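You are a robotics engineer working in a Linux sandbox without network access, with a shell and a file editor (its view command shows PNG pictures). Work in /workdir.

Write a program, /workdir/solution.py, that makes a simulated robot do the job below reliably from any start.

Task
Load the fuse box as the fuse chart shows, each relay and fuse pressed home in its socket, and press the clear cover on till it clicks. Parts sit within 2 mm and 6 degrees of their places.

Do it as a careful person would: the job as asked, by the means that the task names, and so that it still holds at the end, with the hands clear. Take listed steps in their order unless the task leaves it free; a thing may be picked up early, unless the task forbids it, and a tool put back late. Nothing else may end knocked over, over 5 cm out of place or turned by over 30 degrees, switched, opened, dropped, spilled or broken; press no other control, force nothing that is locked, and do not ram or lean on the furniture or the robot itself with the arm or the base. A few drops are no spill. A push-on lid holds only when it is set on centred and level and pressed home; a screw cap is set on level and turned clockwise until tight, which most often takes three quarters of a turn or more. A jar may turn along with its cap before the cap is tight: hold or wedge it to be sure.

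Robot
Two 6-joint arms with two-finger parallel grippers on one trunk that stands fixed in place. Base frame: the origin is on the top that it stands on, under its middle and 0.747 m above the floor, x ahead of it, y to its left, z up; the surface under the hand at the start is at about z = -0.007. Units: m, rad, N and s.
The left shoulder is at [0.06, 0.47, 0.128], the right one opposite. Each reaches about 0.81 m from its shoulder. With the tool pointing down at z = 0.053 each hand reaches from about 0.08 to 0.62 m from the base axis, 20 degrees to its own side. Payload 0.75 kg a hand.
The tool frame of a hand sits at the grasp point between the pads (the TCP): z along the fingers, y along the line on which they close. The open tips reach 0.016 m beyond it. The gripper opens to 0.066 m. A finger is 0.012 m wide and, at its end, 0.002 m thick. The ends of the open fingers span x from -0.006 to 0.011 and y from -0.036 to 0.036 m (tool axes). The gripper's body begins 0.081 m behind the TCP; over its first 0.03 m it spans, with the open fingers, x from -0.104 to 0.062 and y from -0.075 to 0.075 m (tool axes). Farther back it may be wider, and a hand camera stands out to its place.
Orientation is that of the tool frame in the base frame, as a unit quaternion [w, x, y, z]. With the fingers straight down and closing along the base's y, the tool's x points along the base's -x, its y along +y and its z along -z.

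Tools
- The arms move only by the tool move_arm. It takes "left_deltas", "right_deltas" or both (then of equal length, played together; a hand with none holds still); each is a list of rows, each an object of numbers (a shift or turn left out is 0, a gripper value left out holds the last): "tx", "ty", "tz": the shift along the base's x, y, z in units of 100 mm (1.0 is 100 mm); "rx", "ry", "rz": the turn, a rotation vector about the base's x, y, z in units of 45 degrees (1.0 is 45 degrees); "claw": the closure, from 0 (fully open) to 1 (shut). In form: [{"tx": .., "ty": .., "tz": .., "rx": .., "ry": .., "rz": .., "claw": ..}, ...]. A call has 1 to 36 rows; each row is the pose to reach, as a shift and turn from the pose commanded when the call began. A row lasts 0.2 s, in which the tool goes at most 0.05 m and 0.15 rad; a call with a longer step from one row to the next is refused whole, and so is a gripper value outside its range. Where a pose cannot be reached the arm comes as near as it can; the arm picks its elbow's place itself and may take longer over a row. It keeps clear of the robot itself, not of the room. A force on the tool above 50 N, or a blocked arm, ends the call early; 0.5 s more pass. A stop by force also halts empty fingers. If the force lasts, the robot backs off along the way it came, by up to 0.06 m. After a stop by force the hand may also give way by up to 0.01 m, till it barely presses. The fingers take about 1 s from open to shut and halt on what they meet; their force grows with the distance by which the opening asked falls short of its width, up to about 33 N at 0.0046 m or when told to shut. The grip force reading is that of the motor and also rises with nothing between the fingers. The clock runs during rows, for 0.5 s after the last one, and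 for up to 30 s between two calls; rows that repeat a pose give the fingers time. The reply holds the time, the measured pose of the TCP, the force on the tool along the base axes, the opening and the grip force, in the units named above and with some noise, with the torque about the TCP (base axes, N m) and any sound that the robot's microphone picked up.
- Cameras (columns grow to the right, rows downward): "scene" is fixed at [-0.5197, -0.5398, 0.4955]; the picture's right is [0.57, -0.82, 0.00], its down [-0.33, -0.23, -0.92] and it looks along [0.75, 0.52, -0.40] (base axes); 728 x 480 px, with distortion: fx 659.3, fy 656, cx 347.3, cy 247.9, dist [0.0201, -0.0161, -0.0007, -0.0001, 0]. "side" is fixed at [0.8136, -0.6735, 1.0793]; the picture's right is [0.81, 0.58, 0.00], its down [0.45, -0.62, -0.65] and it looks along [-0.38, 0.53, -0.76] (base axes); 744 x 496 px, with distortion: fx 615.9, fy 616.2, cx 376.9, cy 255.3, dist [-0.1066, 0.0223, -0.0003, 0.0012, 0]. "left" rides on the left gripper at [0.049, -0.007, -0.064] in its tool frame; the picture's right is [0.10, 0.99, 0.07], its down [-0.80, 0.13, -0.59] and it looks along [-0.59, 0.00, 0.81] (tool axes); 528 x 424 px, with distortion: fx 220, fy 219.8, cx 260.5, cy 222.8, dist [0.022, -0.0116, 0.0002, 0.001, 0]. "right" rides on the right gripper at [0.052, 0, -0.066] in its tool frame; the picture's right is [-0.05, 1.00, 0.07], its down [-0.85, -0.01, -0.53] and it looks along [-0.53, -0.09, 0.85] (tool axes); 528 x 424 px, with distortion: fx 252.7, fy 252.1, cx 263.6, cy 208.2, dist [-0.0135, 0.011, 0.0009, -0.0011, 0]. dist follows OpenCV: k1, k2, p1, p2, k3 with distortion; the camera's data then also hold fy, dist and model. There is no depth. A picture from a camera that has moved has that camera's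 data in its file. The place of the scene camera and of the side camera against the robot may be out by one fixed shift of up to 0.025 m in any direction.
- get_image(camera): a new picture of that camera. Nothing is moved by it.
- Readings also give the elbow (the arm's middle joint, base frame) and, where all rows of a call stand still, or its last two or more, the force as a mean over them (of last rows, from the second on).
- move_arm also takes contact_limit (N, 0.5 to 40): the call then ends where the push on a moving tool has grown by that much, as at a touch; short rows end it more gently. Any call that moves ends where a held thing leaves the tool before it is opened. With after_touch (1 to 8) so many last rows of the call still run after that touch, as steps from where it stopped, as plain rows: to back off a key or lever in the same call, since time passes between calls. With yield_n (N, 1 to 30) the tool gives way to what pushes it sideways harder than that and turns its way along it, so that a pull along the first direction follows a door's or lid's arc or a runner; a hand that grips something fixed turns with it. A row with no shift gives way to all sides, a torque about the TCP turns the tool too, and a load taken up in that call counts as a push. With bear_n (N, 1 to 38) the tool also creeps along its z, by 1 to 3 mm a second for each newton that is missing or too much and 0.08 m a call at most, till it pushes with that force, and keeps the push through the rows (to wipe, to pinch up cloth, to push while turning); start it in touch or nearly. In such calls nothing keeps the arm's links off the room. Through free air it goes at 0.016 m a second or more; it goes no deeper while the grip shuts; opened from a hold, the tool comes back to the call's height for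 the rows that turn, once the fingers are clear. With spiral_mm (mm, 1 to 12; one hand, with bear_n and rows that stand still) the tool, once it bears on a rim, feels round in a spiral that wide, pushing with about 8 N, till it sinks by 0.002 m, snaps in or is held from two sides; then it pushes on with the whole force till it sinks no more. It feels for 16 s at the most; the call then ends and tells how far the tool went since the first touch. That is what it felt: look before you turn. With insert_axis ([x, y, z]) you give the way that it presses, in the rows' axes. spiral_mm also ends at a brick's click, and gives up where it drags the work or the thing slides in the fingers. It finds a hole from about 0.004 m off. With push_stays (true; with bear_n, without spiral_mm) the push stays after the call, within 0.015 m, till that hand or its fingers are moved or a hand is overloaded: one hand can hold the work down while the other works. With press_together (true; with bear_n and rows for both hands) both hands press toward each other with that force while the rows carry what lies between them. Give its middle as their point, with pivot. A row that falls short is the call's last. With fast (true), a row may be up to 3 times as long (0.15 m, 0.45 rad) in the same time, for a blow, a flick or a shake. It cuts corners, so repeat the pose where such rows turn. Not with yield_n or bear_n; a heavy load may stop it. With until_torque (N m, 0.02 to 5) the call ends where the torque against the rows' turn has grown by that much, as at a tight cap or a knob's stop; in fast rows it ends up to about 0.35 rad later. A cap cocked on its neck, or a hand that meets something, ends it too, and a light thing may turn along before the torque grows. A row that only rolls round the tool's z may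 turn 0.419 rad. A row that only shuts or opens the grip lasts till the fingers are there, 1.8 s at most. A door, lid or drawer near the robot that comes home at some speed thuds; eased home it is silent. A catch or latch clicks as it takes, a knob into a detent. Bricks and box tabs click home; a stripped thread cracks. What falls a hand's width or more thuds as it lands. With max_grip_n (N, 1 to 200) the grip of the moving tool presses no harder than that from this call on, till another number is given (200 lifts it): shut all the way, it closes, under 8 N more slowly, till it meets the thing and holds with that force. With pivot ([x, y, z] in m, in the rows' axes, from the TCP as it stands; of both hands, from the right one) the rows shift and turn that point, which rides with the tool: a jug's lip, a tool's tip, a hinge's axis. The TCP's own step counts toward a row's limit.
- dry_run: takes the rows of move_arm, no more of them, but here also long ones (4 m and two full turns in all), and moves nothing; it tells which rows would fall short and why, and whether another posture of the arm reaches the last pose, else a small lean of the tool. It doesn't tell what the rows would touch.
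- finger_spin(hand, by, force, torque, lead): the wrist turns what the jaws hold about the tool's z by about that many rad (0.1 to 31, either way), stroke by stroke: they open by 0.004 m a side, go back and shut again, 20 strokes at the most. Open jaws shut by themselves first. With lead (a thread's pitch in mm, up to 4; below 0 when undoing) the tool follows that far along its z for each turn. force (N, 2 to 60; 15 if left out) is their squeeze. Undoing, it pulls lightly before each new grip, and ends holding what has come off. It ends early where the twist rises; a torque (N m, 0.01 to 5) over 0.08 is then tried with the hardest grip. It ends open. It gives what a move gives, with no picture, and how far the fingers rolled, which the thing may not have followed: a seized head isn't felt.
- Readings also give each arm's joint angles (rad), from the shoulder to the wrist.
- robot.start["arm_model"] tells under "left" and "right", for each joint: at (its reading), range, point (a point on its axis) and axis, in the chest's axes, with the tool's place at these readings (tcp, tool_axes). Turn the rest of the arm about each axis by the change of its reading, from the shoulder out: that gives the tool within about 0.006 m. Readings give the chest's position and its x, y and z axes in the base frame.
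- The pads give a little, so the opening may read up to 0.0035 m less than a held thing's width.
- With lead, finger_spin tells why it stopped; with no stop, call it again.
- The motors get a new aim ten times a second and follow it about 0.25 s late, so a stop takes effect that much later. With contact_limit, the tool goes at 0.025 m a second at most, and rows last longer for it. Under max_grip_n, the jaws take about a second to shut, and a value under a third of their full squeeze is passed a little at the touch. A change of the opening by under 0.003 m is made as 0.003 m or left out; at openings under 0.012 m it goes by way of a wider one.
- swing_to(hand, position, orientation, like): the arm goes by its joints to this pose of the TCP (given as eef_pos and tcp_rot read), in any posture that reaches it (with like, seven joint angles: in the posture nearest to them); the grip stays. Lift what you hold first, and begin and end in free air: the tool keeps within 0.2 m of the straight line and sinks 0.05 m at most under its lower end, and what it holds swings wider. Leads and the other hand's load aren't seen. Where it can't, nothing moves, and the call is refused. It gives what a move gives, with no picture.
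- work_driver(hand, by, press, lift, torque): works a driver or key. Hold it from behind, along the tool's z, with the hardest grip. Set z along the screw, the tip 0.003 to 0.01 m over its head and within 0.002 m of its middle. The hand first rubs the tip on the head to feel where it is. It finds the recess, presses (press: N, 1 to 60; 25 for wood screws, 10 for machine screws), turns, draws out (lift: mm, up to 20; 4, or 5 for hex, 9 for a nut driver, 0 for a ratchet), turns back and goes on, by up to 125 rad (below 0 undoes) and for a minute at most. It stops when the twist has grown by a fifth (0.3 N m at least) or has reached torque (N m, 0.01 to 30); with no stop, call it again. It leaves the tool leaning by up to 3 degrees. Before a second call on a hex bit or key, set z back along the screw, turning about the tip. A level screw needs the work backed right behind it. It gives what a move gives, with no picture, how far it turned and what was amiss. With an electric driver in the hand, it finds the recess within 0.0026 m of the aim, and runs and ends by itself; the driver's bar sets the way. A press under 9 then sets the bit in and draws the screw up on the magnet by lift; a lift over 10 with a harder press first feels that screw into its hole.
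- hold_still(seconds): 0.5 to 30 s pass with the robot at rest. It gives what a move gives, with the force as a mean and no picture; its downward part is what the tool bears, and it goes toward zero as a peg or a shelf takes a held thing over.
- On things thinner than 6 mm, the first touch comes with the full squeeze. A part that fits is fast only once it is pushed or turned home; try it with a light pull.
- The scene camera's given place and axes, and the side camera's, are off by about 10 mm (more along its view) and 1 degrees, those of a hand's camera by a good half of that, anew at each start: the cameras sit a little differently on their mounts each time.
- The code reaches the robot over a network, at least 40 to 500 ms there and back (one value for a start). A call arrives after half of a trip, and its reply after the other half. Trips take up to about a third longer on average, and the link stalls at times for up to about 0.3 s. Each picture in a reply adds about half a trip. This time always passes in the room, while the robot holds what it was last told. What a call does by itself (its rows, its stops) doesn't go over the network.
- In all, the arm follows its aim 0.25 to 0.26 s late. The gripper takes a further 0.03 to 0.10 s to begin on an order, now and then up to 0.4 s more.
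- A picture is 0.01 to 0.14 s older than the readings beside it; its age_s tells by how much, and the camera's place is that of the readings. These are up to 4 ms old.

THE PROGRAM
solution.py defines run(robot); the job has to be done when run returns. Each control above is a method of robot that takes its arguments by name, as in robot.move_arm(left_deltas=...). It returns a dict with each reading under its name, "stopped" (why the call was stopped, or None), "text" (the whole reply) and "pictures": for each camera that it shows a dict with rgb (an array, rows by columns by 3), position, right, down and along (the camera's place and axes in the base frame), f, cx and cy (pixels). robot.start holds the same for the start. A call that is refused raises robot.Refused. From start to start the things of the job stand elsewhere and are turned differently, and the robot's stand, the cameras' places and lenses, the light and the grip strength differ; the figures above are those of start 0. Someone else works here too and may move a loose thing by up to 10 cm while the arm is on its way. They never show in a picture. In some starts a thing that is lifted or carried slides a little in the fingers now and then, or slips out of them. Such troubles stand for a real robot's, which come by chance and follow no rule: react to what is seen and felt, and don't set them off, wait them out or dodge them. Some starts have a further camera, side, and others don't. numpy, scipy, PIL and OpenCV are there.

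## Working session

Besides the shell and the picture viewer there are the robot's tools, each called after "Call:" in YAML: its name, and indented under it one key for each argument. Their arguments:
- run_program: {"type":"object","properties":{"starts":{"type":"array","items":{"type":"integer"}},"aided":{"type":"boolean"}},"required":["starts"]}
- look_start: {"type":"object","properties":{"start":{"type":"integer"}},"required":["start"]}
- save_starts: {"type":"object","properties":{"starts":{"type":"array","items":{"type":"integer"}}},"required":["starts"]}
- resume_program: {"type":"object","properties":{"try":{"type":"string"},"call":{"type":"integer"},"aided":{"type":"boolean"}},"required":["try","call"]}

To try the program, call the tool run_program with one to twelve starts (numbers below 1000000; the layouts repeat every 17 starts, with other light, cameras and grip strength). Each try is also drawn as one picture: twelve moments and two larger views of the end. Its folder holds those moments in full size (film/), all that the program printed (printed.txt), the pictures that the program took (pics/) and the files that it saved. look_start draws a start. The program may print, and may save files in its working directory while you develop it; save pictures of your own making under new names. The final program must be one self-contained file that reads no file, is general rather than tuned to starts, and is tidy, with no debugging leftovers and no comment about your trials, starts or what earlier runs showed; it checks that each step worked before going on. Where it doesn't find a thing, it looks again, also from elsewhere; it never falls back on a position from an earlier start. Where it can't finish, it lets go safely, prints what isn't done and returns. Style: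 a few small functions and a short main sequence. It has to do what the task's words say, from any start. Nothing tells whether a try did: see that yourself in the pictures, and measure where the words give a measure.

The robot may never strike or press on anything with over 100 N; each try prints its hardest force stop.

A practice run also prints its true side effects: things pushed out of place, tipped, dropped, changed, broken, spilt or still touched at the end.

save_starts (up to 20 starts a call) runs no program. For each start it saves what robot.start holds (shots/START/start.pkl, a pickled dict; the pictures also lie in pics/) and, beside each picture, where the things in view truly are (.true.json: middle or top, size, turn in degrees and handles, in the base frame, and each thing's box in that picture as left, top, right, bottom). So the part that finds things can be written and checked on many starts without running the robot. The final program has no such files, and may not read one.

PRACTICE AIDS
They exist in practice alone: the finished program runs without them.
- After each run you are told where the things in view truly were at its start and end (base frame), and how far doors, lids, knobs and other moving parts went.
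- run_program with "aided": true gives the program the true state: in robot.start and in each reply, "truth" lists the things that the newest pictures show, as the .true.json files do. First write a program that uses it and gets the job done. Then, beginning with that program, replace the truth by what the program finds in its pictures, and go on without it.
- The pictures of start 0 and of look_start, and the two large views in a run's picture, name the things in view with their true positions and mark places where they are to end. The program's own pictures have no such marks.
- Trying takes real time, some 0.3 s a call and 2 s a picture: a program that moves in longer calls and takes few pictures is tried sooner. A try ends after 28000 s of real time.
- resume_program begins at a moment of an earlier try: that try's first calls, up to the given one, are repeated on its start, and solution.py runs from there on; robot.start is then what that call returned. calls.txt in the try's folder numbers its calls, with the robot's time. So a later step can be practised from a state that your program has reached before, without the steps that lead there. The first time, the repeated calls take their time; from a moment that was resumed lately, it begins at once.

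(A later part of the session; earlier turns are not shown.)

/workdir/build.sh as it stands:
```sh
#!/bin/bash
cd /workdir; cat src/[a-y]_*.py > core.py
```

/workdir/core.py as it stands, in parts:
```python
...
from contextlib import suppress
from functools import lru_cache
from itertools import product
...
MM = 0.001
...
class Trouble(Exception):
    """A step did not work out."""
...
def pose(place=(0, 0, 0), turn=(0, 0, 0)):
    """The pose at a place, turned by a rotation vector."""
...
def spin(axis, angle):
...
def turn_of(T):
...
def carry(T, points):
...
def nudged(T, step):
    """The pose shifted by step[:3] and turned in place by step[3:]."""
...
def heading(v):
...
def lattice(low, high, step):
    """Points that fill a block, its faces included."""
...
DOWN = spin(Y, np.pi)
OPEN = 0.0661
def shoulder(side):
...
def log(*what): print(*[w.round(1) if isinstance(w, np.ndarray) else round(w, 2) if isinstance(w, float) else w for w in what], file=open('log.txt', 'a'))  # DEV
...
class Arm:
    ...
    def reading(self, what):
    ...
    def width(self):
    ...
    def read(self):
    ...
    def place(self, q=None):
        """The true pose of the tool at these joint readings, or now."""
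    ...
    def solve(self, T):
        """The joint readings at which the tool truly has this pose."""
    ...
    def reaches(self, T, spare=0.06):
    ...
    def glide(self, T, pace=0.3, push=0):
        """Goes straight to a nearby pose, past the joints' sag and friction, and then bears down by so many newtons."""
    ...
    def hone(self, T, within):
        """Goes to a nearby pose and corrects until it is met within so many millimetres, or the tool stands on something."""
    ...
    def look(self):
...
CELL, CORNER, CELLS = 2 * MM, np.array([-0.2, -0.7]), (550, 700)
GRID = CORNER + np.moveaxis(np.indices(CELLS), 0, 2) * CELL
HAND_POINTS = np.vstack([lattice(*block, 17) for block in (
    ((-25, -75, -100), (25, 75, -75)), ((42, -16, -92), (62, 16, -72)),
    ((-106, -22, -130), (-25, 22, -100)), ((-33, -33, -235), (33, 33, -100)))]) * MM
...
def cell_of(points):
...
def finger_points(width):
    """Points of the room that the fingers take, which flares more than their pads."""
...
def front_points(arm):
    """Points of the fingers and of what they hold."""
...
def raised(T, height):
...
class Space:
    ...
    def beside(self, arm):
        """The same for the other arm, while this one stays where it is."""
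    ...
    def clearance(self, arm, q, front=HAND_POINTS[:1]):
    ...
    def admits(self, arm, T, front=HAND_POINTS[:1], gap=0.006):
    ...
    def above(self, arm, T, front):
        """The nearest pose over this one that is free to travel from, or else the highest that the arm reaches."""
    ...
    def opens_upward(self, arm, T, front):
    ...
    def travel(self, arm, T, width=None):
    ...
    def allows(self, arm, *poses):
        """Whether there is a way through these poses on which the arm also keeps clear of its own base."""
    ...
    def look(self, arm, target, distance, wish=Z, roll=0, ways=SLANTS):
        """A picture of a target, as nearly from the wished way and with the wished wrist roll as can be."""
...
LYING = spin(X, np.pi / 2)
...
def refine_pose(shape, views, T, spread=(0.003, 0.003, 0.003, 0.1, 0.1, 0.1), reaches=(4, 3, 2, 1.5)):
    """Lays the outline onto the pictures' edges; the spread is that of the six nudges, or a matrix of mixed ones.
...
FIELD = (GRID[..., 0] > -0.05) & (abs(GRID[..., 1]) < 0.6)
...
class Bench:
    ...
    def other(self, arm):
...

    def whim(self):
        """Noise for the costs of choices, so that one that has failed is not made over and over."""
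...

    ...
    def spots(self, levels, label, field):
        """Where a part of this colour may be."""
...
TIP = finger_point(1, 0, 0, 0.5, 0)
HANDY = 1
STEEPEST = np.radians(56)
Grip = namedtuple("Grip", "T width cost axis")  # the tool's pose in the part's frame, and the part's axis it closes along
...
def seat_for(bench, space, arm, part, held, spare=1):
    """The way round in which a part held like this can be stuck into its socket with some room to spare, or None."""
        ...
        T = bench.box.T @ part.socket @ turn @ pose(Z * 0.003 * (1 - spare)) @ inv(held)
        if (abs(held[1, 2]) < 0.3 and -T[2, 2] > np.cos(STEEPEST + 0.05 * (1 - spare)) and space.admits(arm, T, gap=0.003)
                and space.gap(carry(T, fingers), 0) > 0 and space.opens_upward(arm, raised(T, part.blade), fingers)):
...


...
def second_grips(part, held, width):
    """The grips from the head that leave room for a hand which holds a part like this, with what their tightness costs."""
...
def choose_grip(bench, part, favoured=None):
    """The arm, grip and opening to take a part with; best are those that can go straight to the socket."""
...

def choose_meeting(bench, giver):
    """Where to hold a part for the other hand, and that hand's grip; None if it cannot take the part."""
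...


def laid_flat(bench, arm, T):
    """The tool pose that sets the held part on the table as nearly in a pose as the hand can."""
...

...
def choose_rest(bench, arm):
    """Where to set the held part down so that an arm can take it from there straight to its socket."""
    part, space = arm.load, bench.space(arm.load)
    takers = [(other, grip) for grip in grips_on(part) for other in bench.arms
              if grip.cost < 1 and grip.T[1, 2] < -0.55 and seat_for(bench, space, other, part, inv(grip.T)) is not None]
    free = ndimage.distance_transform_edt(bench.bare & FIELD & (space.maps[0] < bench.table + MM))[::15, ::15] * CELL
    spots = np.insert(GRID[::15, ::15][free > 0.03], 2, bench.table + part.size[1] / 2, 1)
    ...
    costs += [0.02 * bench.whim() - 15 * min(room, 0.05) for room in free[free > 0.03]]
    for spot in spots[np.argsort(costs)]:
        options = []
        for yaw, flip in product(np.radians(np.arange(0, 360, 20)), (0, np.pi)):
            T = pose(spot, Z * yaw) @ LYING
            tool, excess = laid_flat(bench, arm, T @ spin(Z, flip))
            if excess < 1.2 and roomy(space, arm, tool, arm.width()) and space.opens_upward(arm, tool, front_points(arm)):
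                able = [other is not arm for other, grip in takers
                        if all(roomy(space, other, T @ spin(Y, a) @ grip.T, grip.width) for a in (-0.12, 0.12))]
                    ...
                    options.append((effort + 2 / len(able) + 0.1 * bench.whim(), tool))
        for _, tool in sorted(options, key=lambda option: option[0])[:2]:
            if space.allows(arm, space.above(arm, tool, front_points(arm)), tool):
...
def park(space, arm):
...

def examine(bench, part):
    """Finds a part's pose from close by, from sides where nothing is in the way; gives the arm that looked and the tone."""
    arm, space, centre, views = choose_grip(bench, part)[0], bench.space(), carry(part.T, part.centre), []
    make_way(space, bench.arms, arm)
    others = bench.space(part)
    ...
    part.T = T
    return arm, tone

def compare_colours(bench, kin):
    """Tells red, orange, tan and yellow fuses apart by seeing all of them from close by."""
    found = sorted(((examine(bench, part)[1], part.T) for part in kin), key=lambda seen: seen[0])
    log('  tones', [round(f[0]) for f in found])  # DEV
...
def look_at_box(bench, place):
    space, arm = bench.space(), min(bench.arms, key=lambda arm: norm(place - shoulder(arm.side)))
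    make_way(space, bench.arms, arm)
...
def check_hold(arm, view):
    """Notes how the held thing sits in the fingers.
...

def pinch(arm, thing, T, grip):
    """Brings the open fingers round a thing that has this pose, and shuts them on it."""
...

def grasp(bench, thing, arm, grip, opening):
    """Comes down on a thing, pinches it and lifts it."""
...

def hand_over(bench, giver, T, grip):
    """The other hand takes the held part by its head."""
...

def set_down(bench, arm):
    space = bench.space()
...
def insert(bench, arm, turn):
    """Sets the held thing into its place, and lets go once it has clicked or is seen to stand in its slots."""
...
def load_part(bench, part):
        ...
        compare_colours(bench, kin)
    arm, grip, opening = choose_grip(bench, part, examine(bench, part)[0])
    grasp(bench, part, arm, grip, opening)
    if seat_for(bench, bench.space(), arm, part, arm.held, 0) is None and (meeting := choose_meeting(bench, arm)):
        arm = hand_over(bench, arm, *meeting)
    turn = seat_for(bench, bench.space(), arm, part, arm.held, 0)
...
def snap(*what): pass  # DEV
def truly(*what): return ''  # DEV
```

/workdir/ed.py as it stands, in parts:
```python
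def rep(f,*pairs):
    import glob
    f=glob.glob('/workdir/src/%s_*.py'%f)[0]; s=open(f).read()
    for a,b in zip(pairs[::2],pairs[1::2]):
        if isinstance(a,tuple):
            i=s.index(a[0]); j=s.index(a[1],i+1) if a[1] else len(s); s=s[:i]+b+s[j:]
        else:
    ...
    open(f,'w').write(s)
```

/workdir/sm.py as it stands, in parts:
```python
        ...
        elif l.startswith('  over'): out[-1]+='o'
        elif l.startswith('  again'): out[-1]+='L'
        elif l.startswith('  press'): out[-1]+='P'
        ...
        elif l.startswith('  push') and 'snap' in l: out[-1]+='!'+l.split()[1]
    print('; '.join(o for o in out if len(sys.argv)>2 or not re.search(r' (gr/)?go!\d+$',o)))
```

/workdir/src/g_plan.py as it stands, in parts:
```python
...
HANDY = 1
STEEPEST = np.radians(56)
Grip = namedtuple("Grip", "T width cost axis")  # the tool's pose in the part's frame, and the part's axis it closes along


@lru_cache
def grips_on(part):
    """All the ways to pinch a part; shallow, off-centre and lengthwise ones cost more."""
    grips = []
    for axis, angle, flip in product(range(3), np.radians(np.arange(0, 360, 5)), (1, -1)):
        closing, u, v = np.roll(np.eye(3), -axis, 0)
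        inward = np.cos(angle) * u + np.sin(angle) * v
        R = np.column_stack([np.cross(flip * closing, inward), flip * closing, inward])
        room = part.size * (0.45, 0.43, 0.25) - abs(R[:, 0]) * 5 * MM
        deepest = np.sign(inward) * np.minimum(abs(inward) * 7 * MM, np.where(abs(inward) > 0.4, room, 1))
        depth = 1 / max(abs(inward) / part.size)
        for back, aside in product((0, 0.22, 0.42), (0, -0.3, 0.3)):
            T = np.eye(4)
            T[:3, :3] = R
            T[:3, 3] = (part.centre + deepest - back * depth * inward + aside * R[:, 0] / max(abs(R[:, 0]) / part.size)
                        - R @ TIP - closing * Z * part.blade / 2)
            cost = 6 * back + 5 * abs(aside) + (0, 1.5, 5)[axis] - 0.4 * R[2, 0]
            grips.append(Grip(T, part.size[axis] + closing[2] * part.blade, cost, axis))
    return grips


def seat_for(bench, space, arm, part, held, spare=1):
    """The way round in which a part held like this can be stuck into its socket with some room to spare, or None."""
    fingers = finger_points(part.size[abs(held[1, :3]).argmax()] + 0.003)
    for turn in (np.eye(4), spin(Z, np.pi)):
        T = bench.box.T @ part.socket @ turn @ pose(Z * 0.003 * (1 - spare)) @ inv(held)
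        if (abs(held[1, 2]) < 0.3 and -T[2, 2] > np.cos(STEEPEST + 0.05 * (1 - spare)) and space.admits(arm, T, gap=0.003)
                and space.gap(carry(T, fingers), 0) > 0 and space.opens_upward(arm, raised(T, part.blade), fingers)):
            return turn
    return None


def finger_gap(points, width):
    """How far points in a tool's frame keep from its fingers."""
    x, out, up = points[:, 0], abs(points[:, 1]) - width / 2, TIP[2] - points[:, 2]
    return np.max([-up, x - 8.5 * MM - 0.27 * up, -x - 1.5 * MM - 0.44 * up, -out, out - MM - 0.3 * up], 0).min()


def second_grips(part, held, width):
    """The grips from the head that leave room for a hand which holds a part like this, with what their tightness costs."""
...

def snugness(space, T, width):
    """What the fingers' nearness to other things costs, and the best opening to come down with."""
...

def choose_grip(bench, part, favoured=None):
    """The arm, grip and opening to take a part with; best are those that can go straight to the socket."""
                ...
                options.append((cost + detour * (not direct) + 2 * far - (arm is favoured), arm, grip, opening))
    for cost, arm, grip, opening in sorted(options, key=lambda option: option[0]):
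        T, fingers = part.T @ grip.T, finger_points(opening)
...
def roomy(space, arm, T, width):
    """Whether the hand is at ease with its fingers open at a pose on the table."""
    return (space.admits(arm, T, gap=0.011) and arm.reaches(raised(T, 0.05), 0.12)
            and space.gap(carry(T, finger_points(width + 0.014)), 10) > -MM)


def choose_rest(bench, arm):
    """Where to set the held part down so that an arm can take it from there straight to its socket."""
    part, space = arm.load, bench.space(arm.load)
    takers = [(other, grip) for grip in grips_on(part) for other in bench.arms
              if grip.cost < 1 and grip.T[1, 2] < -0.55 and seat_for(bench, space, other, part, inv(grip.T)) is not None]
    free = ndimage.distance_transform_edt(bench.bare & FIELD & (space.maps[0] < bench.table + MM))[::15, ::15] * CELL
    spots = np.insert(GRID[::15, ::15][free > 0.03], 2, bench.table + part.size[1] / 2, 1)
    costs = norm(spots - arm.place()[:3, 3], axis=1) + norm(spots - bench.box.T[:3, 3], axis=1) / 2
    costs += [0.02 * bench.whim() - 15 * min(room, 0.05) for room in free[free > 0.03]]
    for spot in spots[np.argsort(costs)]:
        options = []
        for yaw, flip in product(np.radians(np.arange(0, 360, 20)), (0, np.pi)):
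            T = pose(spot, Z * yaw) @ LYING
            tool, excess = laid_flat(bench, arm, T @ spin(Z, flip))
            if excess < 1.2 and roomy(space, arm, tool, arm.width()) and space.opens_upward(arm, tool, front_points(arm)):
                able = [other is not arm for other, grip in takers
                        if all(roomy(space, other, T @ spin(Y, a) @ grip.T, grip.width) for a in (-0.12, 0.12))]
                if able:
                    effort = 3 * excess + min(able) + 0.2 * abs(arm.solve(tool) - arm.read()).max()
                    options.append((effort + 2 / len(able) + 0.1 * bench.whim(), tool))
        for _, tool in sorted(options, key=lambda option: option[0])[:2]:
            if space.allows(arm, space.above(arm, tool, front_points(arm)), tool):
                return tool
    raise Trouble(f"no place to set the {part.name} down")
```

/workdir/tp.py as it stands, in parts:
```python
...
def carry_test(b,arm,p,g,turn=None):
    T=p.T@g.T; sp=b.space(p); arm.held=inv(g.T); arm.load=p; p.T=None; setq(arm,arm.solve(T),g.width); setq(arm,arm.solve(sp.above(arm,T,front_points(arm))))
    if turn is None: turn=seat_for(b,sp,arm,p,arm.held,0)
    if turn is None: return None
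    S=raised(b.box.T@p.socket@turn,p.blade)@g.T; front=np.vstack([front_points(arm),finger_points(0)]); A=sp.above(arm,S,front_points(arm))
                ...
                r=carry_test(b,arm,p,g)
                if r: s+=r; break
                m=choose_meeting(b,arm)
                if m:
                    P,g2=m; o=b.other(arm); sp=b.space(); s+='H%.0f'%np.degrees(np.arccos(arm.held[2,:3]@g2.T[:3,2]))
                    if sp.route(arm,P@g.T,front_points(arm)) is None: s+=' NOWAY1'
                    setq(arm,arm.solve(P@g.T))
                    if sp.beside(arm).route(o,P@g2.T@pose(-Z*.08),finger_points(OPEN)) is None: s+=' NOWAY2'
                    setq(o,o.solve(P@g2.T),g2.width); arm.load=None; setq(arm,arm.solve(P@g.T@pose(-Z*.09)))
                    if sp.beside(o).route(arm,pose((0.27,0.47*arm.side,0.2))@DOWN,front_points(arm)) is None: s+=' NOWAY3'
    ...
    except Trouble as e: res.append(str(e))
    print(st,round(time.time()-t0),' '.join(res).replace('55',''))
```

```bash
cd /workdir && cat > a.py <<'E'
from ed import rep
rep('g',('def choose_meeting(','def laid_flat('),'''def choose_second_grip(bench, giver, poses):
    """The first of some poses of a held part at which the other hand can take it, and the grip; or None."""
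    part, taker, space = giver.load, bench.other(giver), bench.space()
    grips = sorted(second_grips(part, giver.held, giver.width()), key=lambda g: g[0].cost + g[1] + 0.2 * bench.whim())
    grips = [grip for grip, _ in grips if seat_for(bench, space, taker, part, inv(grip.T)) is not None]
    for grip, P in product(grips[:4], poses):
        tools = [(arm, P @ T @ pose(-Z * back)) for arm, T in ((giver, inv(giver.held)), (taker, grip.T)) for back in (0, 0.07)]
        if all(arm.reaches(T, 0.15 if len(poses) > 1 else 0.06) for arm, T in tools) and (
                len(poses) == 1 or all(space.admits(arm, T, finger_points(OPEN), 0.025) for arm, T in tools)):
            return P, grip
    return None


def meeting_poses(bench, giver):
    """Where a part may be held out to the other hand, the lowest first."""
    places = lattice((0.17, -0.15, 0.12), (0.42, 0.15, 0.22), 0.05) - Y * giver.side * 0.05
    costs = places[:, 2] + 2 * bench.space().maps[10][cell_of(places)] + norm((places - (0.27, 0, 0))[:, :2], axis=1) / 2
    return [pose(place, Z * (heading(place - shoulder(-giver.side)) + yaw)) @ spin(Y, -lean) @ spin(Z, -heading(-giver.held[2]))
            for lean in (0.25, 0.6) for place in places[np.argsort(costs)] for yaw in (0, 0.4, -0.4)]


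''',
('    takers = [(other, grip)','    free = ndimage'),'',
('                able = [other','        for _, tool in sorted'),'''                options.append((3 * excess + 0.2 * abs(arm.solve(tool) - arm.read()).max() + 0.1 * bench.whim(), tool))
''',
'''    for spot in spots[np.argsort(costs)]:
''','''    costs += np.maximum(abs(norm((spots - shoulder(arm.side))[:, :2], axis=1) - 0.35) - 0.08, 0) * 5
    for spot in spots[np.argsort(costs)]:
''','so that an arm can take it from there straight to its socket','so that it is easy to take again',
'''            T = pose(spot, Z * yaw) @ LYING
            tool, excess = laid_flat(bench, arm, T @ spin(Z, flip))''','''            tool, excess = laid_flat(bench, arm, pose(spot, Z * yaw) @ LYING @ spin(Z, flip))''',
'np.cos(STEEPEST + 0.05 * (1 - spare))','np.cos(SEAT_LEAN + 0.05 * (1 - spare))','HANDY = 1\n','HANDY, SEAT_LEAN = 1, np.radians(31)\n')
rep('h',('def pinch(','def grasp('),'''def take_hold(arm, thing, T, axis):
    """Notes that an arm holds a thing which has about this pose, squared between the pads."""
    held = inv(arm.place()) @ T
    arm.held = nudged(held, np.r_[0, 0, 0, np.cross(held[:3, axis], Y * np.sign(held[1, axis]))])
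    ends = carry(arm.held, thing.corners)[..., 1]
    arm.held[1, 3] -= (ends.min() + ends.max()) / 2
    arm.load, arm.hang, thing.T = thing, -arm.place()[2, :3], None


def pinch(arm, thing, T, grip):
    """Brings the open fingers round a thing that has this pose, and shuts them on it."""
    opening = arm.width()
    arm.hone(T @ grip.T, (1.2, 1.2, 0.8))
    log('  down', (arm.place() - T @ grip.T)[:3, 3] * 1e3, arm.reading('contact_force'))  # DEV
    if (arm.place() - T @ grip.T)[2, 3] > min(1.2 * thing.halves[1, 1], 0.005):
        raise Trouble(f"the fingers did not get round the {thing.name}")
    arm.grip(0)
    log('  width', (arm.width() - grip.width) * 1e3, float(arm.reading('gripper_force')))  # DEV
    if not -0.004 - thing.blade * (grip.axis == 2) < arm.width() - grip.width < 0.002:
        arm.grip(opening)
        raise Trouble(f"the {thing.name} did not sit right in the fingers")
    take_hold(arm, thing, T, grip.axis)


''',('def hand_over(','def set_down('),'''def hand_over(bench, giver):
    """The other hand takes the held part by its head, if it can; gives the arm that holds the part then."""
    part, taker, meeting = giver.load, bench.other(giver), choose_second_grip(bench, giver, meeting_poses(bench, giver))
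    if meeting:
        bench.space().travel(giver, meeting[0] @ inv(giver.held))
        view = giver.look()
        check_hold(giver, view)
        meeting = choose_second_grip(bench, giver, [giver.place() @ giver.held])
    if not meeting:
        return giver
    (T, grip), space = meeting, bench.space().beside(giver)
    log('  meet', T[:3, 3] * 1e3, np.arccos(T[2, 2]), grip.cost, np.degrees(np.arccos(giver.held[2, :3] @ grip.T[:3, 2])))  # DEV
    hover = raised(grip.T, part.size[2] + 0.003 - carry(grip.T, TIP)[2])
    space.travel(taker, T @ raised(hover, 0.06), grip.width + 0.012)
    try:
        taker.glide(T @ hover)
        T, share = refine_pose(part, [view, view2 := taker.look()], T, (MM,) * 3 + (0.005,) * 3, (5, 3, 2))
        log('  both', share, (inv(giver.place() @ giver.held) @ T)[:3, 3] * 1e3, truly(giver, part, T)); snap('both', [view, view2], part, T)  # DEV
        taker.hone(T @ hover, (1, 1, 3))
        pinch(taker, part, T, grip)
        giver.load = None
        giver.grip(giver.width() + 0.014)
        giver.glide(giver.place() @ pose(-Z * 0.035))
        views = [taker.look(), giver.look()]
        T, share = refine_pose(part, views, taker.place() @ taker.held, (0.002,) * 3 + (0.02,) * 3, (7, 5, 3, 2))
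        D = inv(taker.place() @ taker.held) @ T; log('  taken', share, D[:3, 3] * 1e3, np.degrees(turn_of(D)), truly(giver, part, T)); snap('taken', views, part, T)  # DEV
        take_hold(taker, part, T, grip.axis)
    finally:
        free = taker if taker.load is None else giver
        free.glide(free.place() @ pose(-Z * (0.06 if free is taker else 0.035)), 0.6)
        park(bench.space().beside(bench.other(free)), free)
    return taker


''',''' is None and (meeting := choose_meeting(bench, arm)):
        arm = hand_over(bench, arm, *meeting)''',''' is None:
        arm = hand_over(bench, arm)''')
s=open('tp.py').read()
s=s.replace('choose_meeting(b,arm)','choose_second_grip(b,arm,meeting_poses(b,arm))').replace("s+='H%.0f'%np.degrees(np.arccos(arm.held[2,:3]@g2.T[:3,2]))","s+='H'+'*'*int(P[2,2]<.9)").replace('pose(-Z*.08)','pose(-Z*.072)').replace('pose(-Z*.09)','pose(-Z*.07)')
open('tp.py','w').write(s)
E
python a.py && ./build.sh && export OMP_NUM_THREADS=1 && (python tp.py 0 1 9 10 7 2 3 > /tmp/o1 2>&1 & python tp.py 12 14 15 6 5 8 11 16 > /tmp/o2 2>&1; wait; cat /tmp/o1 /tmp/o2)
```

```text
/workdir/core.py:1114: RuntimeWarning: invalid value encountered in arccos
  log('  grip', arm.name, 'axis', grip.axis, 'cost', cost, grip.cost, 'lean', np.degrees(np.arccos(-(part.T @ grip.T)[2, 2])), 'B' if grip.T[2, 0] > 0 else 'A', opening * 1e3 - grip.width * 1e3)  # DEV
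0 26 none l>l>l>l> l>l>l>l> rH lH l>l>l>l> l>l>l>l> r>rH lH lH rA2(5,1)H rH lA>l>l>l> rH rH r>rH cover r!10
1 71 lH l(2,0)>lH lAH lH lH lH lH lH lH lH rH rH rA2(5,0)>rAH lA(4,0)>l>lH r^30 r>r>r>r> cover r!0
9 23 lH l(4,0)>lH lAH lA(0,2)>l>l>l> l>l>l>l> lH lH lH lA>lA>lA>lA> rH r^20 rA^30 the blue small fuse cannot be gripped where it lies rH rH l>l>l>l> cover r^10
10 59 l(1,2)>l>l>l> l>l>l>l> l>l>l>l> l>l>l>l> l(2,0)>l>l>l> lH lH rH lA(2,3)>l>l>l> l>l>l>l> rA2(5,0)>rH rH rH r>r>r>r> r>r>r>r> r(1,4)>r>r>r> cover r^35
7 39 l>l>l>l> l>l>l>l> lH l>lH lH l^30 lH lH lH lH rH rH lA2(5,0)>lH rH rA2(5,0)>rH rAH cover r!5
2 16 l>l>l>l> l>l>l>l> lH lH lH l>l>l>l> lH lH lH lH rH r(1,1)H rH l!30 lAH rAH cover r!5
3 21 lH lAH lH lH lH lH lH lH lH lH rAH rH l>l>l>l> rH r>r>r>r> r>r>r>r> cover r!0
/workdir/core.py:1114: RuntimeWarning: invalid value encountered in arccos
  log('  grip', arm.name, 'axis', grip.axis, 'cost', cost, grip.cost, 'lean', np.degrees(np.arccos(-(part.T @ grip.T)[2, 2])), 'B' if grip.T[2, 0] > 0 else 'A', opening * 1e3 - grip.width * 1e3)  # DEV
12 25 l>l>l>l> l>l>l>l> l>l>l>l> lH lH l>l>l>l> l^30 l>l>l>l> lH* lH rH rA2(8,1)H rH lH l^25 lH cover r!15
14 28 lH lH lH lH lH lH lH lH r>r>r>r> r>r>r>r> rH r(1,2)>rH r>rH r>r>r>r> r>r>r>r> r>r>r>r> cover r!0
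15 18 lH l(4,0)>lH lH lH lH lH lH l!30 lH lA2(5,0)H r>rAH r>rH rH rH r!30 rH* cover r!0
6 19 l>l>l>l> lH lH lH l(2,0)H l>l>l>l> lH lH lH lH r>rH rH r>rH rH r(1,1)H r>r>r>r> cover r^0
5 20 lA(2,0)>l>l>l> lH lH r^25 lH lH rA2(5,0)H lH lH lA2(5,0)H rA(2,0)H rH rH rH r^30 r>r>r>r> cover l!0
8 24 l>l>l>l> l>l>l>l> rH lA2(5,0)>lH lH l>l>l>l> l>l>l>l> lH lH r>r>r>r> rH rH l(4,8)H rH rA^30 r(-0,4)>rH cover r!5
11 17 lH lH lH lH lH l>l>l>l> lH lH lH lH r>r>r>r> r>r>r>r> rH rH r^25 rH cover r!5
16 24 l>l>l>l> l>l>l>l> lH lH lH l>l>l>l> lH lH none lH l>l>l>l> l>lH rA!30 r>rH rH r(1,6)no place to set the red small fuse down cover r!5
```

```bash
cd /workdir && cat > a.py <<'E'
from tp import *
for st,i in ((0,1),(0,5),(3,14),(10,1),(14,8)):
    b=fresh(st); p=b.parts[i]; parked(b); arm,g,op=choose_grip(b,p); carry_test(b,arm,p,g); o=b.other(arm); sp=b.space()
    G=list(second_grips(p,arm.held,arm.width()))
    print(st,i,len(G),[seat_for(b,sp,o,p,inv(x.T)) is not None for x,_ in G], norm((b.box.T@p.socket)[:2,3]-shoulder(o.side)[:2]))
E
python a.py 2>&1 | grep -v -E "Warn|log"
```

```text
0 1 4 [False, False, False, False] 0.6163917237207855
0 5 4 [False, False, False, False] 0.6465581645330513
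3 14 0 [] 0.6058531091940761
10 1 2 [False, False] 0.617049728790217
14 8 4 [False, False, False, False] 0.6150111569583295
```

```bash
cd /workdir && cat > a.py <<'E'
from ed import rep
rep('g',('HANDY, SEAT_LEAN','@lru_cache\ndef grips_on'),'''STEEPEST = np.radians(56)
HAND_TREE = KDTree(HAND_POINTS)


@dataclass(eq=False)
class Grip:
    """The tool's pose in a thing's frame, and the thing's axis that it closes along."""
    T: np.ndarray
    width: float
    cost: float
    axis: int


''','np.cos(SEAT_LEAN +','np.cos(STEEPEST +',
('def second_grips(','def snugness('),'''@lru_cache
def head_grips(part):
    leans = np.cos(np.radians([0, 15, 30]))
    return [grip for grip in grips_on(part) if grip.cost < 3.5 and abs(leans + grip.T[2, 2]).min() < 1e-6]


class Ways:
    """What it takes to get a part from a grip into its socket."""

    def __init__(self, bench, part):
        self.bench, self.part, self.space = bench, part, bench.space(part)
        self.straight = lru_cache(None)(self.straight)

    def straight(self, arm, grip):
        """The cost of going straight there; a leaning hand and a stretched arm cost more."""
        turn = seat_for(self.bench, self.space, arm, self.part, inv(grip.T))
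        if turn is None:
            return np.inf
        elbow = arm.solve(self.bench.box.T @ self.part.socket @ turn @ grip.T)[2]
        return LEANY * (1 + grip.T[2, 2]) + 4 * max(1.0 - elbow, 0)

    def by_other_hand(self, arm, held, width):
        """The grips with which the other hand can take over a part held like this, with their costs, the best first."""
        options = []
        for grip in head_grips(self.part):
            if abs(grip.T[:3, 1] @ held[1, :3]) < 0.6 and grip.T[:3, 2] @ held[2, :3] < 0.2:
                cost = 0.7 + grip.cost / 3 + self.straight(self.bench.other(arm), grip)
                fingers = np.vstack([finger_points(grip.width + spare) for spare in (0, 0.012)])
                if cost < np.inf and (room := finger_gap(carry(held @ grip.T, fingers), width)) > 1.2 * MM:
                    options.append((cost + max(1.8 - room / MM / 2, 0), grip))
        return ((cost, grip) for cost, grip in sorted(options, key=lambda option: option[0])
                if HAND_TREE.query(carry(held @ grip.T, HAND_POINTS), distance_upper_bound=0.022)[0].min() > 1)

    def cost(self, arm, grip):
        second = next(self.by_other_hand(arm, inv(grip.T), grip.width - MM), [np.inf])[0]
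        return min(second, self.straight(arm, grip) + max(grip.cost, 0) / 2)


''',
('def choose_grip(','    for cost, arm, grip, opening in sorted'),'''def choose_grip(bench, part):
    """The arm, grip and opening to take a part with; worst are those from which it has to be set down again."""
    ways, options, best = Ways(bench, part), [], np.inf
    space = ways.space
    for grip in sorted(grips_on(part), key=lambda grip: grip.cost):
        T = part.T @ grip.T
        for arm in bench.arms:
            if -T[2, 2] > np.cos(STEEPEST) and space.admits(arm, T):
                cost, opening = snugness(space, T, grip.width)
                cost += grip.cost + 1 + T[2, 2] + 3 * abs(T[2, 1]) + 2 * max(1 - arm.solve(T)[2], 0) + 0.2 * bench.whim()
                cost += min(ways.cost(arm, grip), 6) if cost < best else 6
                options.append((cost, arm, grip, opening))
                best = min(best, cost)
''',
('def choose_second_grip(','def laid_flat('),'''def choose_meeting(bench, giver, grip):
    """The pose in which to hold a part out for the other hand to take it with a grip, or None."""
    space, taker = bench.space(), bench.other(giver)
    places = lattice((0.17, -0.15, 0.12), (0.42, 0.15, 0.22), 0.05) + Y * taker.side * 0.05
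    costs = places[:, 2] + 2 * space.maps[10][cell_of(places)] + norm((places - (0.27, 0, 0))[:, :2], axis=1) / 2
    for lean, place, yaw in product((0.25, 0.6), places[np.argsort(costs)], (0, 0.4, -0.4)):
        P = pose(place, Z * (heading(place - shoulder(taker.side)) + yaw)) @ spin(Y, -lean) @ spin(Z, -heading(-giver.held[2]))
        tools = [(arm, P @ T @ pose(-Z * back)) for arm, T in ((giver, inv(giver.held)), (taker, grip.T)) for back in (0, 0.07)]
        if all(arm.reaches(T, 0.15) and space.admits(arm, T, finger_points(OPEN), 0.025) for arm, T in tools):
            return P
    return None


''',
('def choose_rest(',None),'''def choose_rest(bench, arm):
    """Where to set the held part down so that it is easily brought from there to its socket."""
    part, ways = arm.load, Ways(bench, arm.load)
    space, options = ways.space, []
    takers = sorted(((ways.cost(other, grip), other, grip) for grip in grips_on(part) for other in bench.arms
                     if grip.cost < 0.5 and grip.T[1, 2] < -0.69), key=lambda taker: taker[0])
    free = ndimage.distance_transform_edt(bench.bare & FIELD & (space.maps[0] < bench.table + MM))[::15, ::15] * CELL
    spots = np.insert(GRID[::15, ::15][free > 0.03], 2, bench.table + part.size[1] / 2, 1)
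    costs = 2 * norm(spots - arm.place()[:3, 3], axis=1) + 5 * norm(spots - bench.box.T[:3, 3], axis=1)
    costs += [0.1 * bench.whim() - 80 * min(room, 0.05) for room in free[free > 0.03]]
    for cost, spot in sorted(zip(costs, spots), key=lambda option: option[0]):
        for yaw in np.radians(np.arange(0, 360, 20)) if len(options) < 200 else ():
            T = pose(spot, Z * yaw) @ LYING
            tool, excess = min((laid_flat(bench, arm, T @ spin(Z, flip)) for flip in (0, np.pi)), key=lambda laid: laid[1])
            if excess < 1.2 and roomy(space, arm, tool, arm.width()):
                onward = next((more for more, other, grip in takers if more > 8 or roomy(space, other, T @ grip.T, grip.width)), 8)
                options.append((cost + min(onward, 8) + 0.2 * abs(arm.solve(tool) - arm.read()).max(), tool))
    for _, tool in sorted(options, key=lambda option: option[0]):
        front = front_points(arm)
        if space.opens_upward(arm, tool, front) and space.allows(arm, space.above(arm, tool, front), tool):
            return tool
    raise Trouble(f"no place to set the {part.name} down")


''',
'''    return (space.admits(arm, T, gap=0.011) and arm.reaches(raised(T, 0.05), 0.12)
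''','''    return (0.25 < norm(T[:3, 3] - shoulder(arm.side)) < 0.62 and arm.reaches(raised(T, 0.05), 0.2) and space.admits(arm, T, gap=0.011)
''','HAND_TREE = K','LEANY = 6\nHAND_TREE = K')
rep('a','from functools','from dataclasses import dataclass\nfrom functools')
rep('h',('def hand_over(',"    log('  meet'"),'''def hand_over(bench, giver):
    """Passes the held part to the other hand if that is the better way; gives the arm that holds the part then."""
    part, taker, ways = giver.load, bench.other(giver), Ways(bench, giver.load)
    cost, grip = next(ways.by_other_hand(giver, giver.held, giver.width()), (np.inf, None))
    if cost >= ways.straight(giver, Grip(inv(giver.held), 0, 0, 0)) or (T := choose_meeting(bench, giver, grip)) is None:
        return giver
    ways.space.travel(giver, T @ inv(giver.held))
    view = giver.look()
    check_hold(giver, view)
    T, space = giver.place() @ giver.held, ways.space.beside(giver)
    grip = next((grip for _, grip in ways.by_other_hand(giver, giver.held, giver.width())
                 if all(taker.reaches(T @ raised(grip.T, up)) for up in (0, 0.07))), None)
    if grip is None:
        return giver
''','''    if seat_for(bench, bench.space(), arm, part, arm.held, 0) is None:
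        arm = hand_over(bench, arm)
''','''    arm = hand_over(bench, arm)
''','''    arm, grip, opening = choose_grip(bench, part, examine(bench, part)[0])''','''    examine(bench, part)
    arm, grip, opening = choose_grip(bench, part)''',
'''    arm, space, centre, views = choose_grip(bench, part)[0], bench.space(), carry(part.T, part.centre), []
''','''    arm, space, centre, views = bench.nearest(part.T), bench.space(), carry(part.T, part.centre), []
''','gives the arm that looked and the tone','gives its tone','    return arm, tone','    return tone','(examine(bench, part)[1], part.T)','(examine(bench, part), part.T)',
'min(bench.arms, key=lambda arm: norm(place - shoulder(arm.side)))','bench.nearest(pose(place))')
rep('f','    def whim(self):','''    def nearest(self, T):
        return min(self.arms, key=lambda arm: norm(T[:3, 3] - shoulder(arm.side)))

    def whim(self):''')
s=open('tp.py').read()
s=s.replace('''m=choose_second_grip(b,arm,meeting_poses(b,arm))
''','''m=M
''').replace('''                if r: s+=r; break''','''                W=Ways(b,p); c,g2=next(W.by_other_hand(arm,arm.held,arm.width()-MM),(np.inf,None)); c1=W.straight(arm,g); M=None
                if c<c1:
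                    P=choose_meeting(b,arm,g2)
                    if P is None: s+='?'
                    else: M=P,g2; s+='%d'%np.degrees(np.arccos(-g2.T[2,2]*.9999))
                if r and not M: s+=r; break''').replace(".replace('55','')","")
open('tp.py','w').write(s)
E
python a.py && sed -i "s/np.arccos(-(part.T @ grip.T)\[2, 2\])/np.arccos(-0.99999 * (part.T @ grip.T)[2, 2])/" src/g_plan.py && ./build.sh && export OMP_NUM_THREADS=1 && (python tp.py 0 1 9 10 7 2 3 > /tmp/o1 2>&1 & python tp.py 12 14 15 6 5 8 11 16 > /tmp/o2 2>&1; wait; cat /tmp/o1 /tmp/o2)
```

```text
0 15 none l15H l15H r0H l0H l30H l15H r!50 l15H l15H rA2(5,1)30H r0H lA15H r0H l0H r>r!40 cover r!10
1 68 l15H l(2,0)!40 lA0H l!40 l0H l15H l15H l0H l0H l15H r0H r0H rA2(5,0)30H lA(4,0)>r!35 r^25 r!40 cover r!0
9 21 l^40 l(4,0)0H* lA15H l>l15H l^50 l0H l0H r0H lA15H r0H rA^0 rA^30 the blue small fuse cannot be gripped where it lies r15H r0H l>r0H cover r^10
10 38 r(2,1)0H l^55 l^45 r!45 l(3,0)^40 l15H l15H r0H lA2(5,1)15H l^35 rA2(5,0)30H rA!40 r15H r15H l15H rA2(5,0)30H cover r^35
7 35 lA^50 r0H l15H l!35 l0H l^30 l15H l15H l0H l0H r!40 l!35 lA2(5,0)30H r!35 rA2(5,0)30H rA15H cover r!5
2 12 l^35 l15H l15H l0H l0H l15H l15H l15H l0H l!50 r0H r(1,1)0H r0H l^25 lA0H rA15H cover r!5
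3 16 r0H l!50 l0H l0H l0H l15H l15H l0H l15H l15H rA0H r!40 l15H r15H l15H r30H cover r!0
12 15 l^35 l^45 l15H l15H l0H l!40 l^30 l15H l0H* l0H r0H rA2(8,1)30H r0H l0H l^25 l0H cover r!15
14 16 l0H l0H l0H l0H l0H l0H l0H l0H l0H r30H r15H r(1,2)>r0H r!40 r15H r30H r30H cover r!0
15 16 l0H l(4,0)0H l0H l0H l0H l0H l0H l!25 l0H lA2(5,0)15H r>l!40 rA(2,0)15H r15H r0H r!30 r0H* cover r!0
6 12 l15H l!40 l0H l0H l(2,0)0H l!40 l0H l0H l0H l0H r!35 r0H l!35 r0H r!35 r15H cover r^0
5 20 l>r0H l15H l0H r!5 l0H l15H rA2(5,0)0H l15H l15H lA2(5,0)15H rA(2,0)0H r!35 r0H r!35 r!35 r15H cover l!0
8 13 l!50 l!35 r0H lA2(5,0)15H l0H r0H* l15H l15H l0H r15H r0H r0H l(4,8)15H r15H r!35 r(-0,4)!50 cover r!5
11 14 l(2,0)15H l0H l0H l!40 l0H l15H l15H l0H l!40 l0H r30H r>l!45 r15H r0H r^25 r0H cover r!5
16 13 r0H l15H l!40 l0H l0H l15H l15H l0H none l0H l15H l!45 rA!30 r!40 r15H rA2(5,0)30H cover r!5
```

```bash
cd /workdir && cat > a.py <<'E'
from tp import *
b=fresh(9); p=b.parts[12]; parked(b); sp=b.space(p); print(p.T.round(3), norm(p.T[:2,3]-shoulder(-1)[:2]))
print([ (t['name'],t['centre'],t['tilt']) for t in truth(9) if 'small' in t['name']])
from collections import Counter
C=Counter()
for g in grips_on(p):
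    T=p.T@g.T
    for a in b.arms:
        if -T[2,2]>np.cos(STEEPEST): C[a.name,g.axis,bool(a.reaches(T)),bool(sp.admits(a,T)), bool(sp.admits(a,T) and sp.opens_upward(a,raised(T,.01),finger_points(.03)))]+=1
print(C)
E
python a.py; cat t.py
```

```text
[[-0.084  0.001  0.996  0.556]
 [ 0.996  0.001  0.084 -0.053]
 [-0.001  1.    -0.001 -0.004]
 [ 0.     0.     0.     1.   ]] 0.6480393407820352
[('small blade fuse', [0.492, -0.03, -0.005], 90), ('small blade fuse', [0.173, -0.122, -0.005], 90), ('small blade fuse', [0.562, -0.053, -0.005], 90), ('small blade fuse', [0.339, -0.412, -0.005], 90), ('small blade fuse', [0.107, -0.221, 0.004], 90)]
Counter({('left', 0, False, False, False): 414, ('left', 2, False, False, False): 414, ('right', 2, False, False, False): 313, ('right', 0, False, False, False): 281, ('right', 2, True, False, False): 101, ('right', 0, True, True, True): 73, ('right', 0, True, False, False): 56, ('right', 0, True, True, False): 4})
from dev import *
def check(st,b,V,ims,bad):
    B=b.box.T; t=time.time(); b.take_stock(V); P=true_parts(st,B); out=[]
    H=b.space().maps[0]
    for p in b.parts:
        if p.T is None: out.append('MISSING '+p.name); continue
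        c=carry(p.T,Z*(p.size[2]-p.blade)/2); k,ct,yaw,tilt=min(P,key=lambda t:norm(t[1]-c))
        e=np.degrees(np.arccos(slant(np.radians(yaw-90),np.radians(tilt))@p.T[:3,2]))
        if p.sure<.55: out.append("(%s %.2f)"%(p.name,p.sure))
        if (norm(ct-c)>.007 or e>22 or k!=p.kind) and not (p.name=="red small fuse" and norm(ct-c)>.02 and p.sure>.6):
            out.append('%s %.0fmm %.0fdeg'%(p.name,norm(ct-c)*1e3,e)); bad.append(cv2.putText(crop((best_views(V,c) or V)[0],p,p.T,50,4),'%d %s'%(st,p.name),(2,14),0,.5,(255,255,255)))
    print(st,round(time.time()-t,1),out,[round(p.off) for p in b.parts if p.T is not None and p.colour in TONES])
    m=mosaic(V,np.dstack([GRID,np.full(CELLS,B[2,3]+.01)])); lv=np.digitize(H-B[2,3],[.003,.015,.035,.06,.1,.2]).astype(np.uint8); m[cv2.dilate(lv,np.ones((2,2)))>lv]=(255,0,255); ims.append(up(m[480:50:-1,650:50:-1],1.05))
if __name__=='__main__':
    ims=[];bad=[]
    for st in map(int,sys.argv[1:]):
        A,V,B,s=pickle.load(open('/tmp/s%d.pkl'%st,'rb'))
        for v in V: v.arm.load=None; v.labels=None
        b=Bench(list(A.values()),B,s); check(st,b,V,ims,bad); pickle.dump(b,open('/tmp/b%d.pkl'%st,'wb'))
    save('a'+sys.argv[1],grid(ims,3)); save('b'+sys.argv[1],grid(bad,9))
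```

```bash
cd /workdir && cat > a.py <<'E'
from ed import rep
rep('d',('        middle = arm.solve(pose((0.27','            up = -lift'),'''        folded = [np.r_[q[0], arm.solve(parked(arm))[1:5], q[5]] for q in (start, (start + goal) / 2, goal)]
        need = np.clip(self.clearance(arm, goal, front), 0.007, 0.02)
        for via, lift in product(([], folded[1:2], folded[::2]), (0, 0.08, 0.17, 0.3, 0.45)):
''','def slant(','''def parked(arm):
    return pose((0.27, 0.47 * arm.side, 0.2)) @ DOWN


def slant(''')
rep('h',('    T = pose((0.27, 0.47','def make_way'),'''    if norm((arm.place() - parked(arm))[:3, 3]) > 0.05:
        space.travel(arm, parked(arm))


''')
E
python a.py; ./build.sh; export OMP_NUM_THREADS=1; python tp.py 9; cat > solution.py <<'E'
import sys; sys.path.insert(0,'/workdir')
from ex import *
def run(robot):
    full(robot,tries=5)
E
sed -i "s/        elif l.startswith('  again')/        elif l.startswith('  taken'): out[-1]+='H'\n        elif l.startswith('  again')/; s/ (gr\/)?go!/ (gr\/)?g(gH)?o!/" sm.py
```

```text
9 24 l^40 l(4,0)0H* lA15H l>l15H l^50 l0H l0H r0H lA15H r0H rA^0 rA^30 the blue small fuse cannot be gripped where it lies r15H r0H l>r0H cover r^10
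```

Call:
run_program:
  starts: [0,9]
  aided: true

```text
start 0: the program ran to its end; ended at 1718 s after 927 calls; force stops 0; side effects: none; picture: runs/021_start0/film.png
truly, at the start (base frame, m): fuse box middle [0.303, 0.045, 0.013], turned -110.0 degrees; power relay middle [0.208, 0.276, 0.003], turned 134.0 degrees; micro relay middle [0.422, -0.018, 0.0], turned -89.0 degrees; power relay middle [0.425, 0.136, 0.003], turned 26.0 degrees; micro relay middle [0.196, 0.155, 0.0], turned 11.0 degrees; power relay middle [0.468, 0.316, 0.003], turned -171.0 degrees; large blade fuse middle [0.494, 0.246, -0.003], turned -131.0 degrees; large blade fuse middle [0.504, 0.175, -0.003], turned 146.0 degrees; large blade fuse middle [0.468, -0.002, -0.003], turned -17.0 degrees; large blade fuse middle [0.523, 0.435, -0.003], turned 147.0 degrees; large blade fuse middle [0.532, 0.33, -0.003], turned 55.0 degrees; small blade fuse middle [0.433, -0.264, -0.005], turned 66.0 degrees; small blade fuse middle [0.026, -0.137, -0.005], turned -36.0 degrees; small blade fuse middle [0.171, 0.03, -0.005], turned 79.0 degrees; small blade fuse middle [0.208, -0.364, -0.005], turned 174.0 degrees; small blade fuse middle [0.103, -0.042, -0.005], turned -105.0 degrees
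truly, at the end (base frame, m): fuse box middle [0.303, 0.045, 0.013], turned -110.0 degrees; power relay middle [0.317, -0.037, 0.04], turned -110.0 degrees; micro relay middle [0.354, 0.066, 0.04], turned -110.0 degrees; power relay middle [0.366, 0.099, 0.04], turned -110.0 degrees; micro relay middle [0.33, -0.002, 0.04], turned -110.0 degrees; power relay middle [0.342, 0.031, 0.04], turned -110.0 degrees; large blade fuse middle [0.328, 0.113, 0.037], turned -110.0 degrees; large blade fuse middle [0.316, 0.079, 0.037], turned 70.0 degrees; large blade fuse middle [0.303, 0.045, 0.037], turned 70.0 degrees; large blade fuse middle [0.291, 0.011, 0.037], turned -110.0 degrees; large blade fuse middle [0.279, -0.023, 0.037], turned -110.0 degrees; small blade fuse middle [0.244, -0.012, 0.031], turned 70.0 degrees; small blade fuse middle [0.284, 0.1, 0.031], turned -110.0 degrees; small blade fuse middle [0.274, 0.072, 0.031], turned -110.0 degrees; small blade fuse middle [0.264, 0.044, 0.031], turned 70.0 degrees; small blade fuse middle [0.254, 0.016, 0.031], turned -110.0 degrees
calibration rms 0.17 23
roll [ 0.2 -0.1 -0.1] 4.5
roll [ 0.2 -0.3 -0.5] -2.1
time 1718.1 not home: []

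start 9: the program ran to its end; ended at 185 s after 118 calls; force stops 0; side effects: none; picture: runs/021_start9/film.png
truly, at the start (base frame, m): fuse box middle [0.368, 0.018, 0.013], turned 87.0 degrees; power relay middle [0.232, 0.227, 0.003], turned 30.0 degrees; micro relay middle [0.483, 0.222, 0.0], turned 69.0 degrees; power relay middle [0.388, 0.396, 0.006], turned 176.0 degrees; micro relay middle [0.416, 0.368, 0.009], turned -94.0 degrees; power relay middle [0.449, 0.219, 0.008], turned -157.0 degrees; large blade fuse middle [0.519, 0.094, -0.003], turned 107.0 degrees; large blade fuse middle [0.271, 0.395, 0.003], turned -16.0 degrees; large blade fuse middle [0.183, 0.031, -0.003], turned -112.0 degrees; large blade fuse middle [0.165, 0.35, -0.003], turned 26.0 degrees; large blade fuse middle [0.161, -0.021, -0.003], turned 158.0 degrees; small blade fuse middle [0.492, -0.03, -0.005], turned -118.0 degrees; small blade fuse middle [0.173, -0.122, -0.005], turned 175.0 degrees; small blade fuse middle [0.562, -0.053, -0.005], turned 94.0 degrees; small blade fuse middle [0.339, -0.412, -0.005], turned -71.0 degrees; small blade fuse middle [0.107, -0.221, 0.004], turned -42.0 degrees
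truly, at the end (base frame, m): fuse box middle [0.368, 0.018, 0.013], turned 87.0 degrees; power relay middle [0.232, 0.227, 0.003], turned 30.0 degrees; micro relay middle [0.483, 0.222, 0.0], turned 69.0 degrees; power relay middle [0.388, 0.396, 0.006], turned 176.0 degrees; micro relay middle [0.416, 0.368, 0.009], turned -94.0 degrees; power relay middle [0.449, 0.219, 0.008], turned -157.0 degrees; large blade fuse middle [0.519, 0.094, -0.003], turned 107.0 degrees; large blade fuse middle [0.271, 0.395, 0.003], turned -16.0 degrees; large blade fuse middle [0.183, 0.031, -0.003], turned -112.0 degrees; large blade fuse middle [0.165, 0.35, -0.003], turned 26.0 degrees; large blade fuse middle [0.161, -0.021, -0.003], turned 158.0 degrees; small blade fuse middle [0.492, -0.03, -0.005], turned -118.0 degrees; small blade fuse middle [0.173, -0.122, -0.005], turned 175.0 degrees; small blade fuse middle [0.562, -0.053, -0.005], turned 94.0 degrees; small blade fuse middle [0.339, -0.412, -0.005], turned -71.0 degrees; small blade fuse middle [0.107, -0.221, 0.004], turned -42.0 degrees
calibration rms 0.15 23
roll [-0.2  0.9 -0.5] 3.1
roll [ 0.4  0.9 -0.5] -2.4
time 184.6 not home: [0, 1, 2, 3, 4, 5, 6, 7, 8, 9, 10, 11, 12, 13, 14, 15, 16]
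```

```bash
cd /workdir; python sm.py 021; grep -v -E "hone|dry|spare" runs/021_start9/log.txt | cut -c1-120 | tail -n +5 | head -24; grep -A30 '^cover' runs/021_start0/log.txt | grep -v hone | cut -c1-110
```

```text
== 021_start0
gremic@128 ggH~oo!31; gremic@228 ggH~~o!31; grelar@455 ggH~o!31; redlar@500 ggH~o!22; gresma@603 ggH~~o!31; tansma@691 go~ooo <all fuse did not go into its place>/rgo!39
== 021_start9
blapow@82  <left arm does not reach there>/ <left arm does not reach there>/ <left arm does not reach there>/ <left arm does not reach there>/ <left arm does not reach there>
black power relay 97.5 call 82
  examine 0.89 [ 0.6  0.1 -0.7] [ -0. 100.   0.] z 0.62
  grip left axis 0 cost 1.78 0.28 lean 45.0 A 11.0
  TROUBLE the left arm does not reach there
black power relay 142.6 call 90
  examine 0.87 [-0.3 -0.   0.3] [ -0. 100.   0.] z 0.92
  grip left axis 0 cost 1.78 0.28 lean 45.0 A 11.0
  TROUBLE the left arm does not reach there
black power relay 151.6 call 97
  examine 0.9 [ 0.3 -0.4 -0.2] [  0. 100.  -0.] z 0.71
  grip left axis 0 cost 1.87 0.28 lean 45.0 A 11.0
  TROUBLE the left arm does not reach there
black power relay 161.0 call 104
  examine 0.86 [-0.4  0.1  0.6] [  0. 100.   0.] z 1.33
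  grip left axis 0 cost 1.47 0.28 lean 45.0 A 11.0
  TROUBLE the left arm does not reach there
black power relay 169.4 call 111
  examine 0.84 [ 0.1  0.1 -0.5] [  0. 100.  -0.] z 0.84
  grip left axis 0 cost 0.59 -0.31 lean 40.0 B 11.0
  TROUBLE the left arm does not reach there
cover 1661.8 call 895
  cover grip right -10.0
settle 0.61 [ 0.1 -0.5  0.4]
  cover grip right -10.0
  hover 0.57 0.41 [-0.1 -0.  -0.3] [-1.  -0.3 -1.7]
  down [-0.5 -0.2  0.3] [ 0.6 -0.6 -4.2]
  width -0.7 33.0
  hold 0.67 0.29 [-0.1 -0.  -0.1]  
  hold 0.84 -0.9 [0.3 0.  0.3]  
  box [ 0.4 -0.2  0.3] -0.04 0.6 141
  hold 0.8 -0.4 [0.2 0.  0.1]  
  box [-0.   0.1  0.2] -0.03 0.57 234
  over [ 1.  -0.9  1.9] [-0.  -0.2 -0.1] | box [ 0 -1  0]
  push 0 [-0.9 -0.2 -6.1] [4.2 6.6 8.4] snap
```

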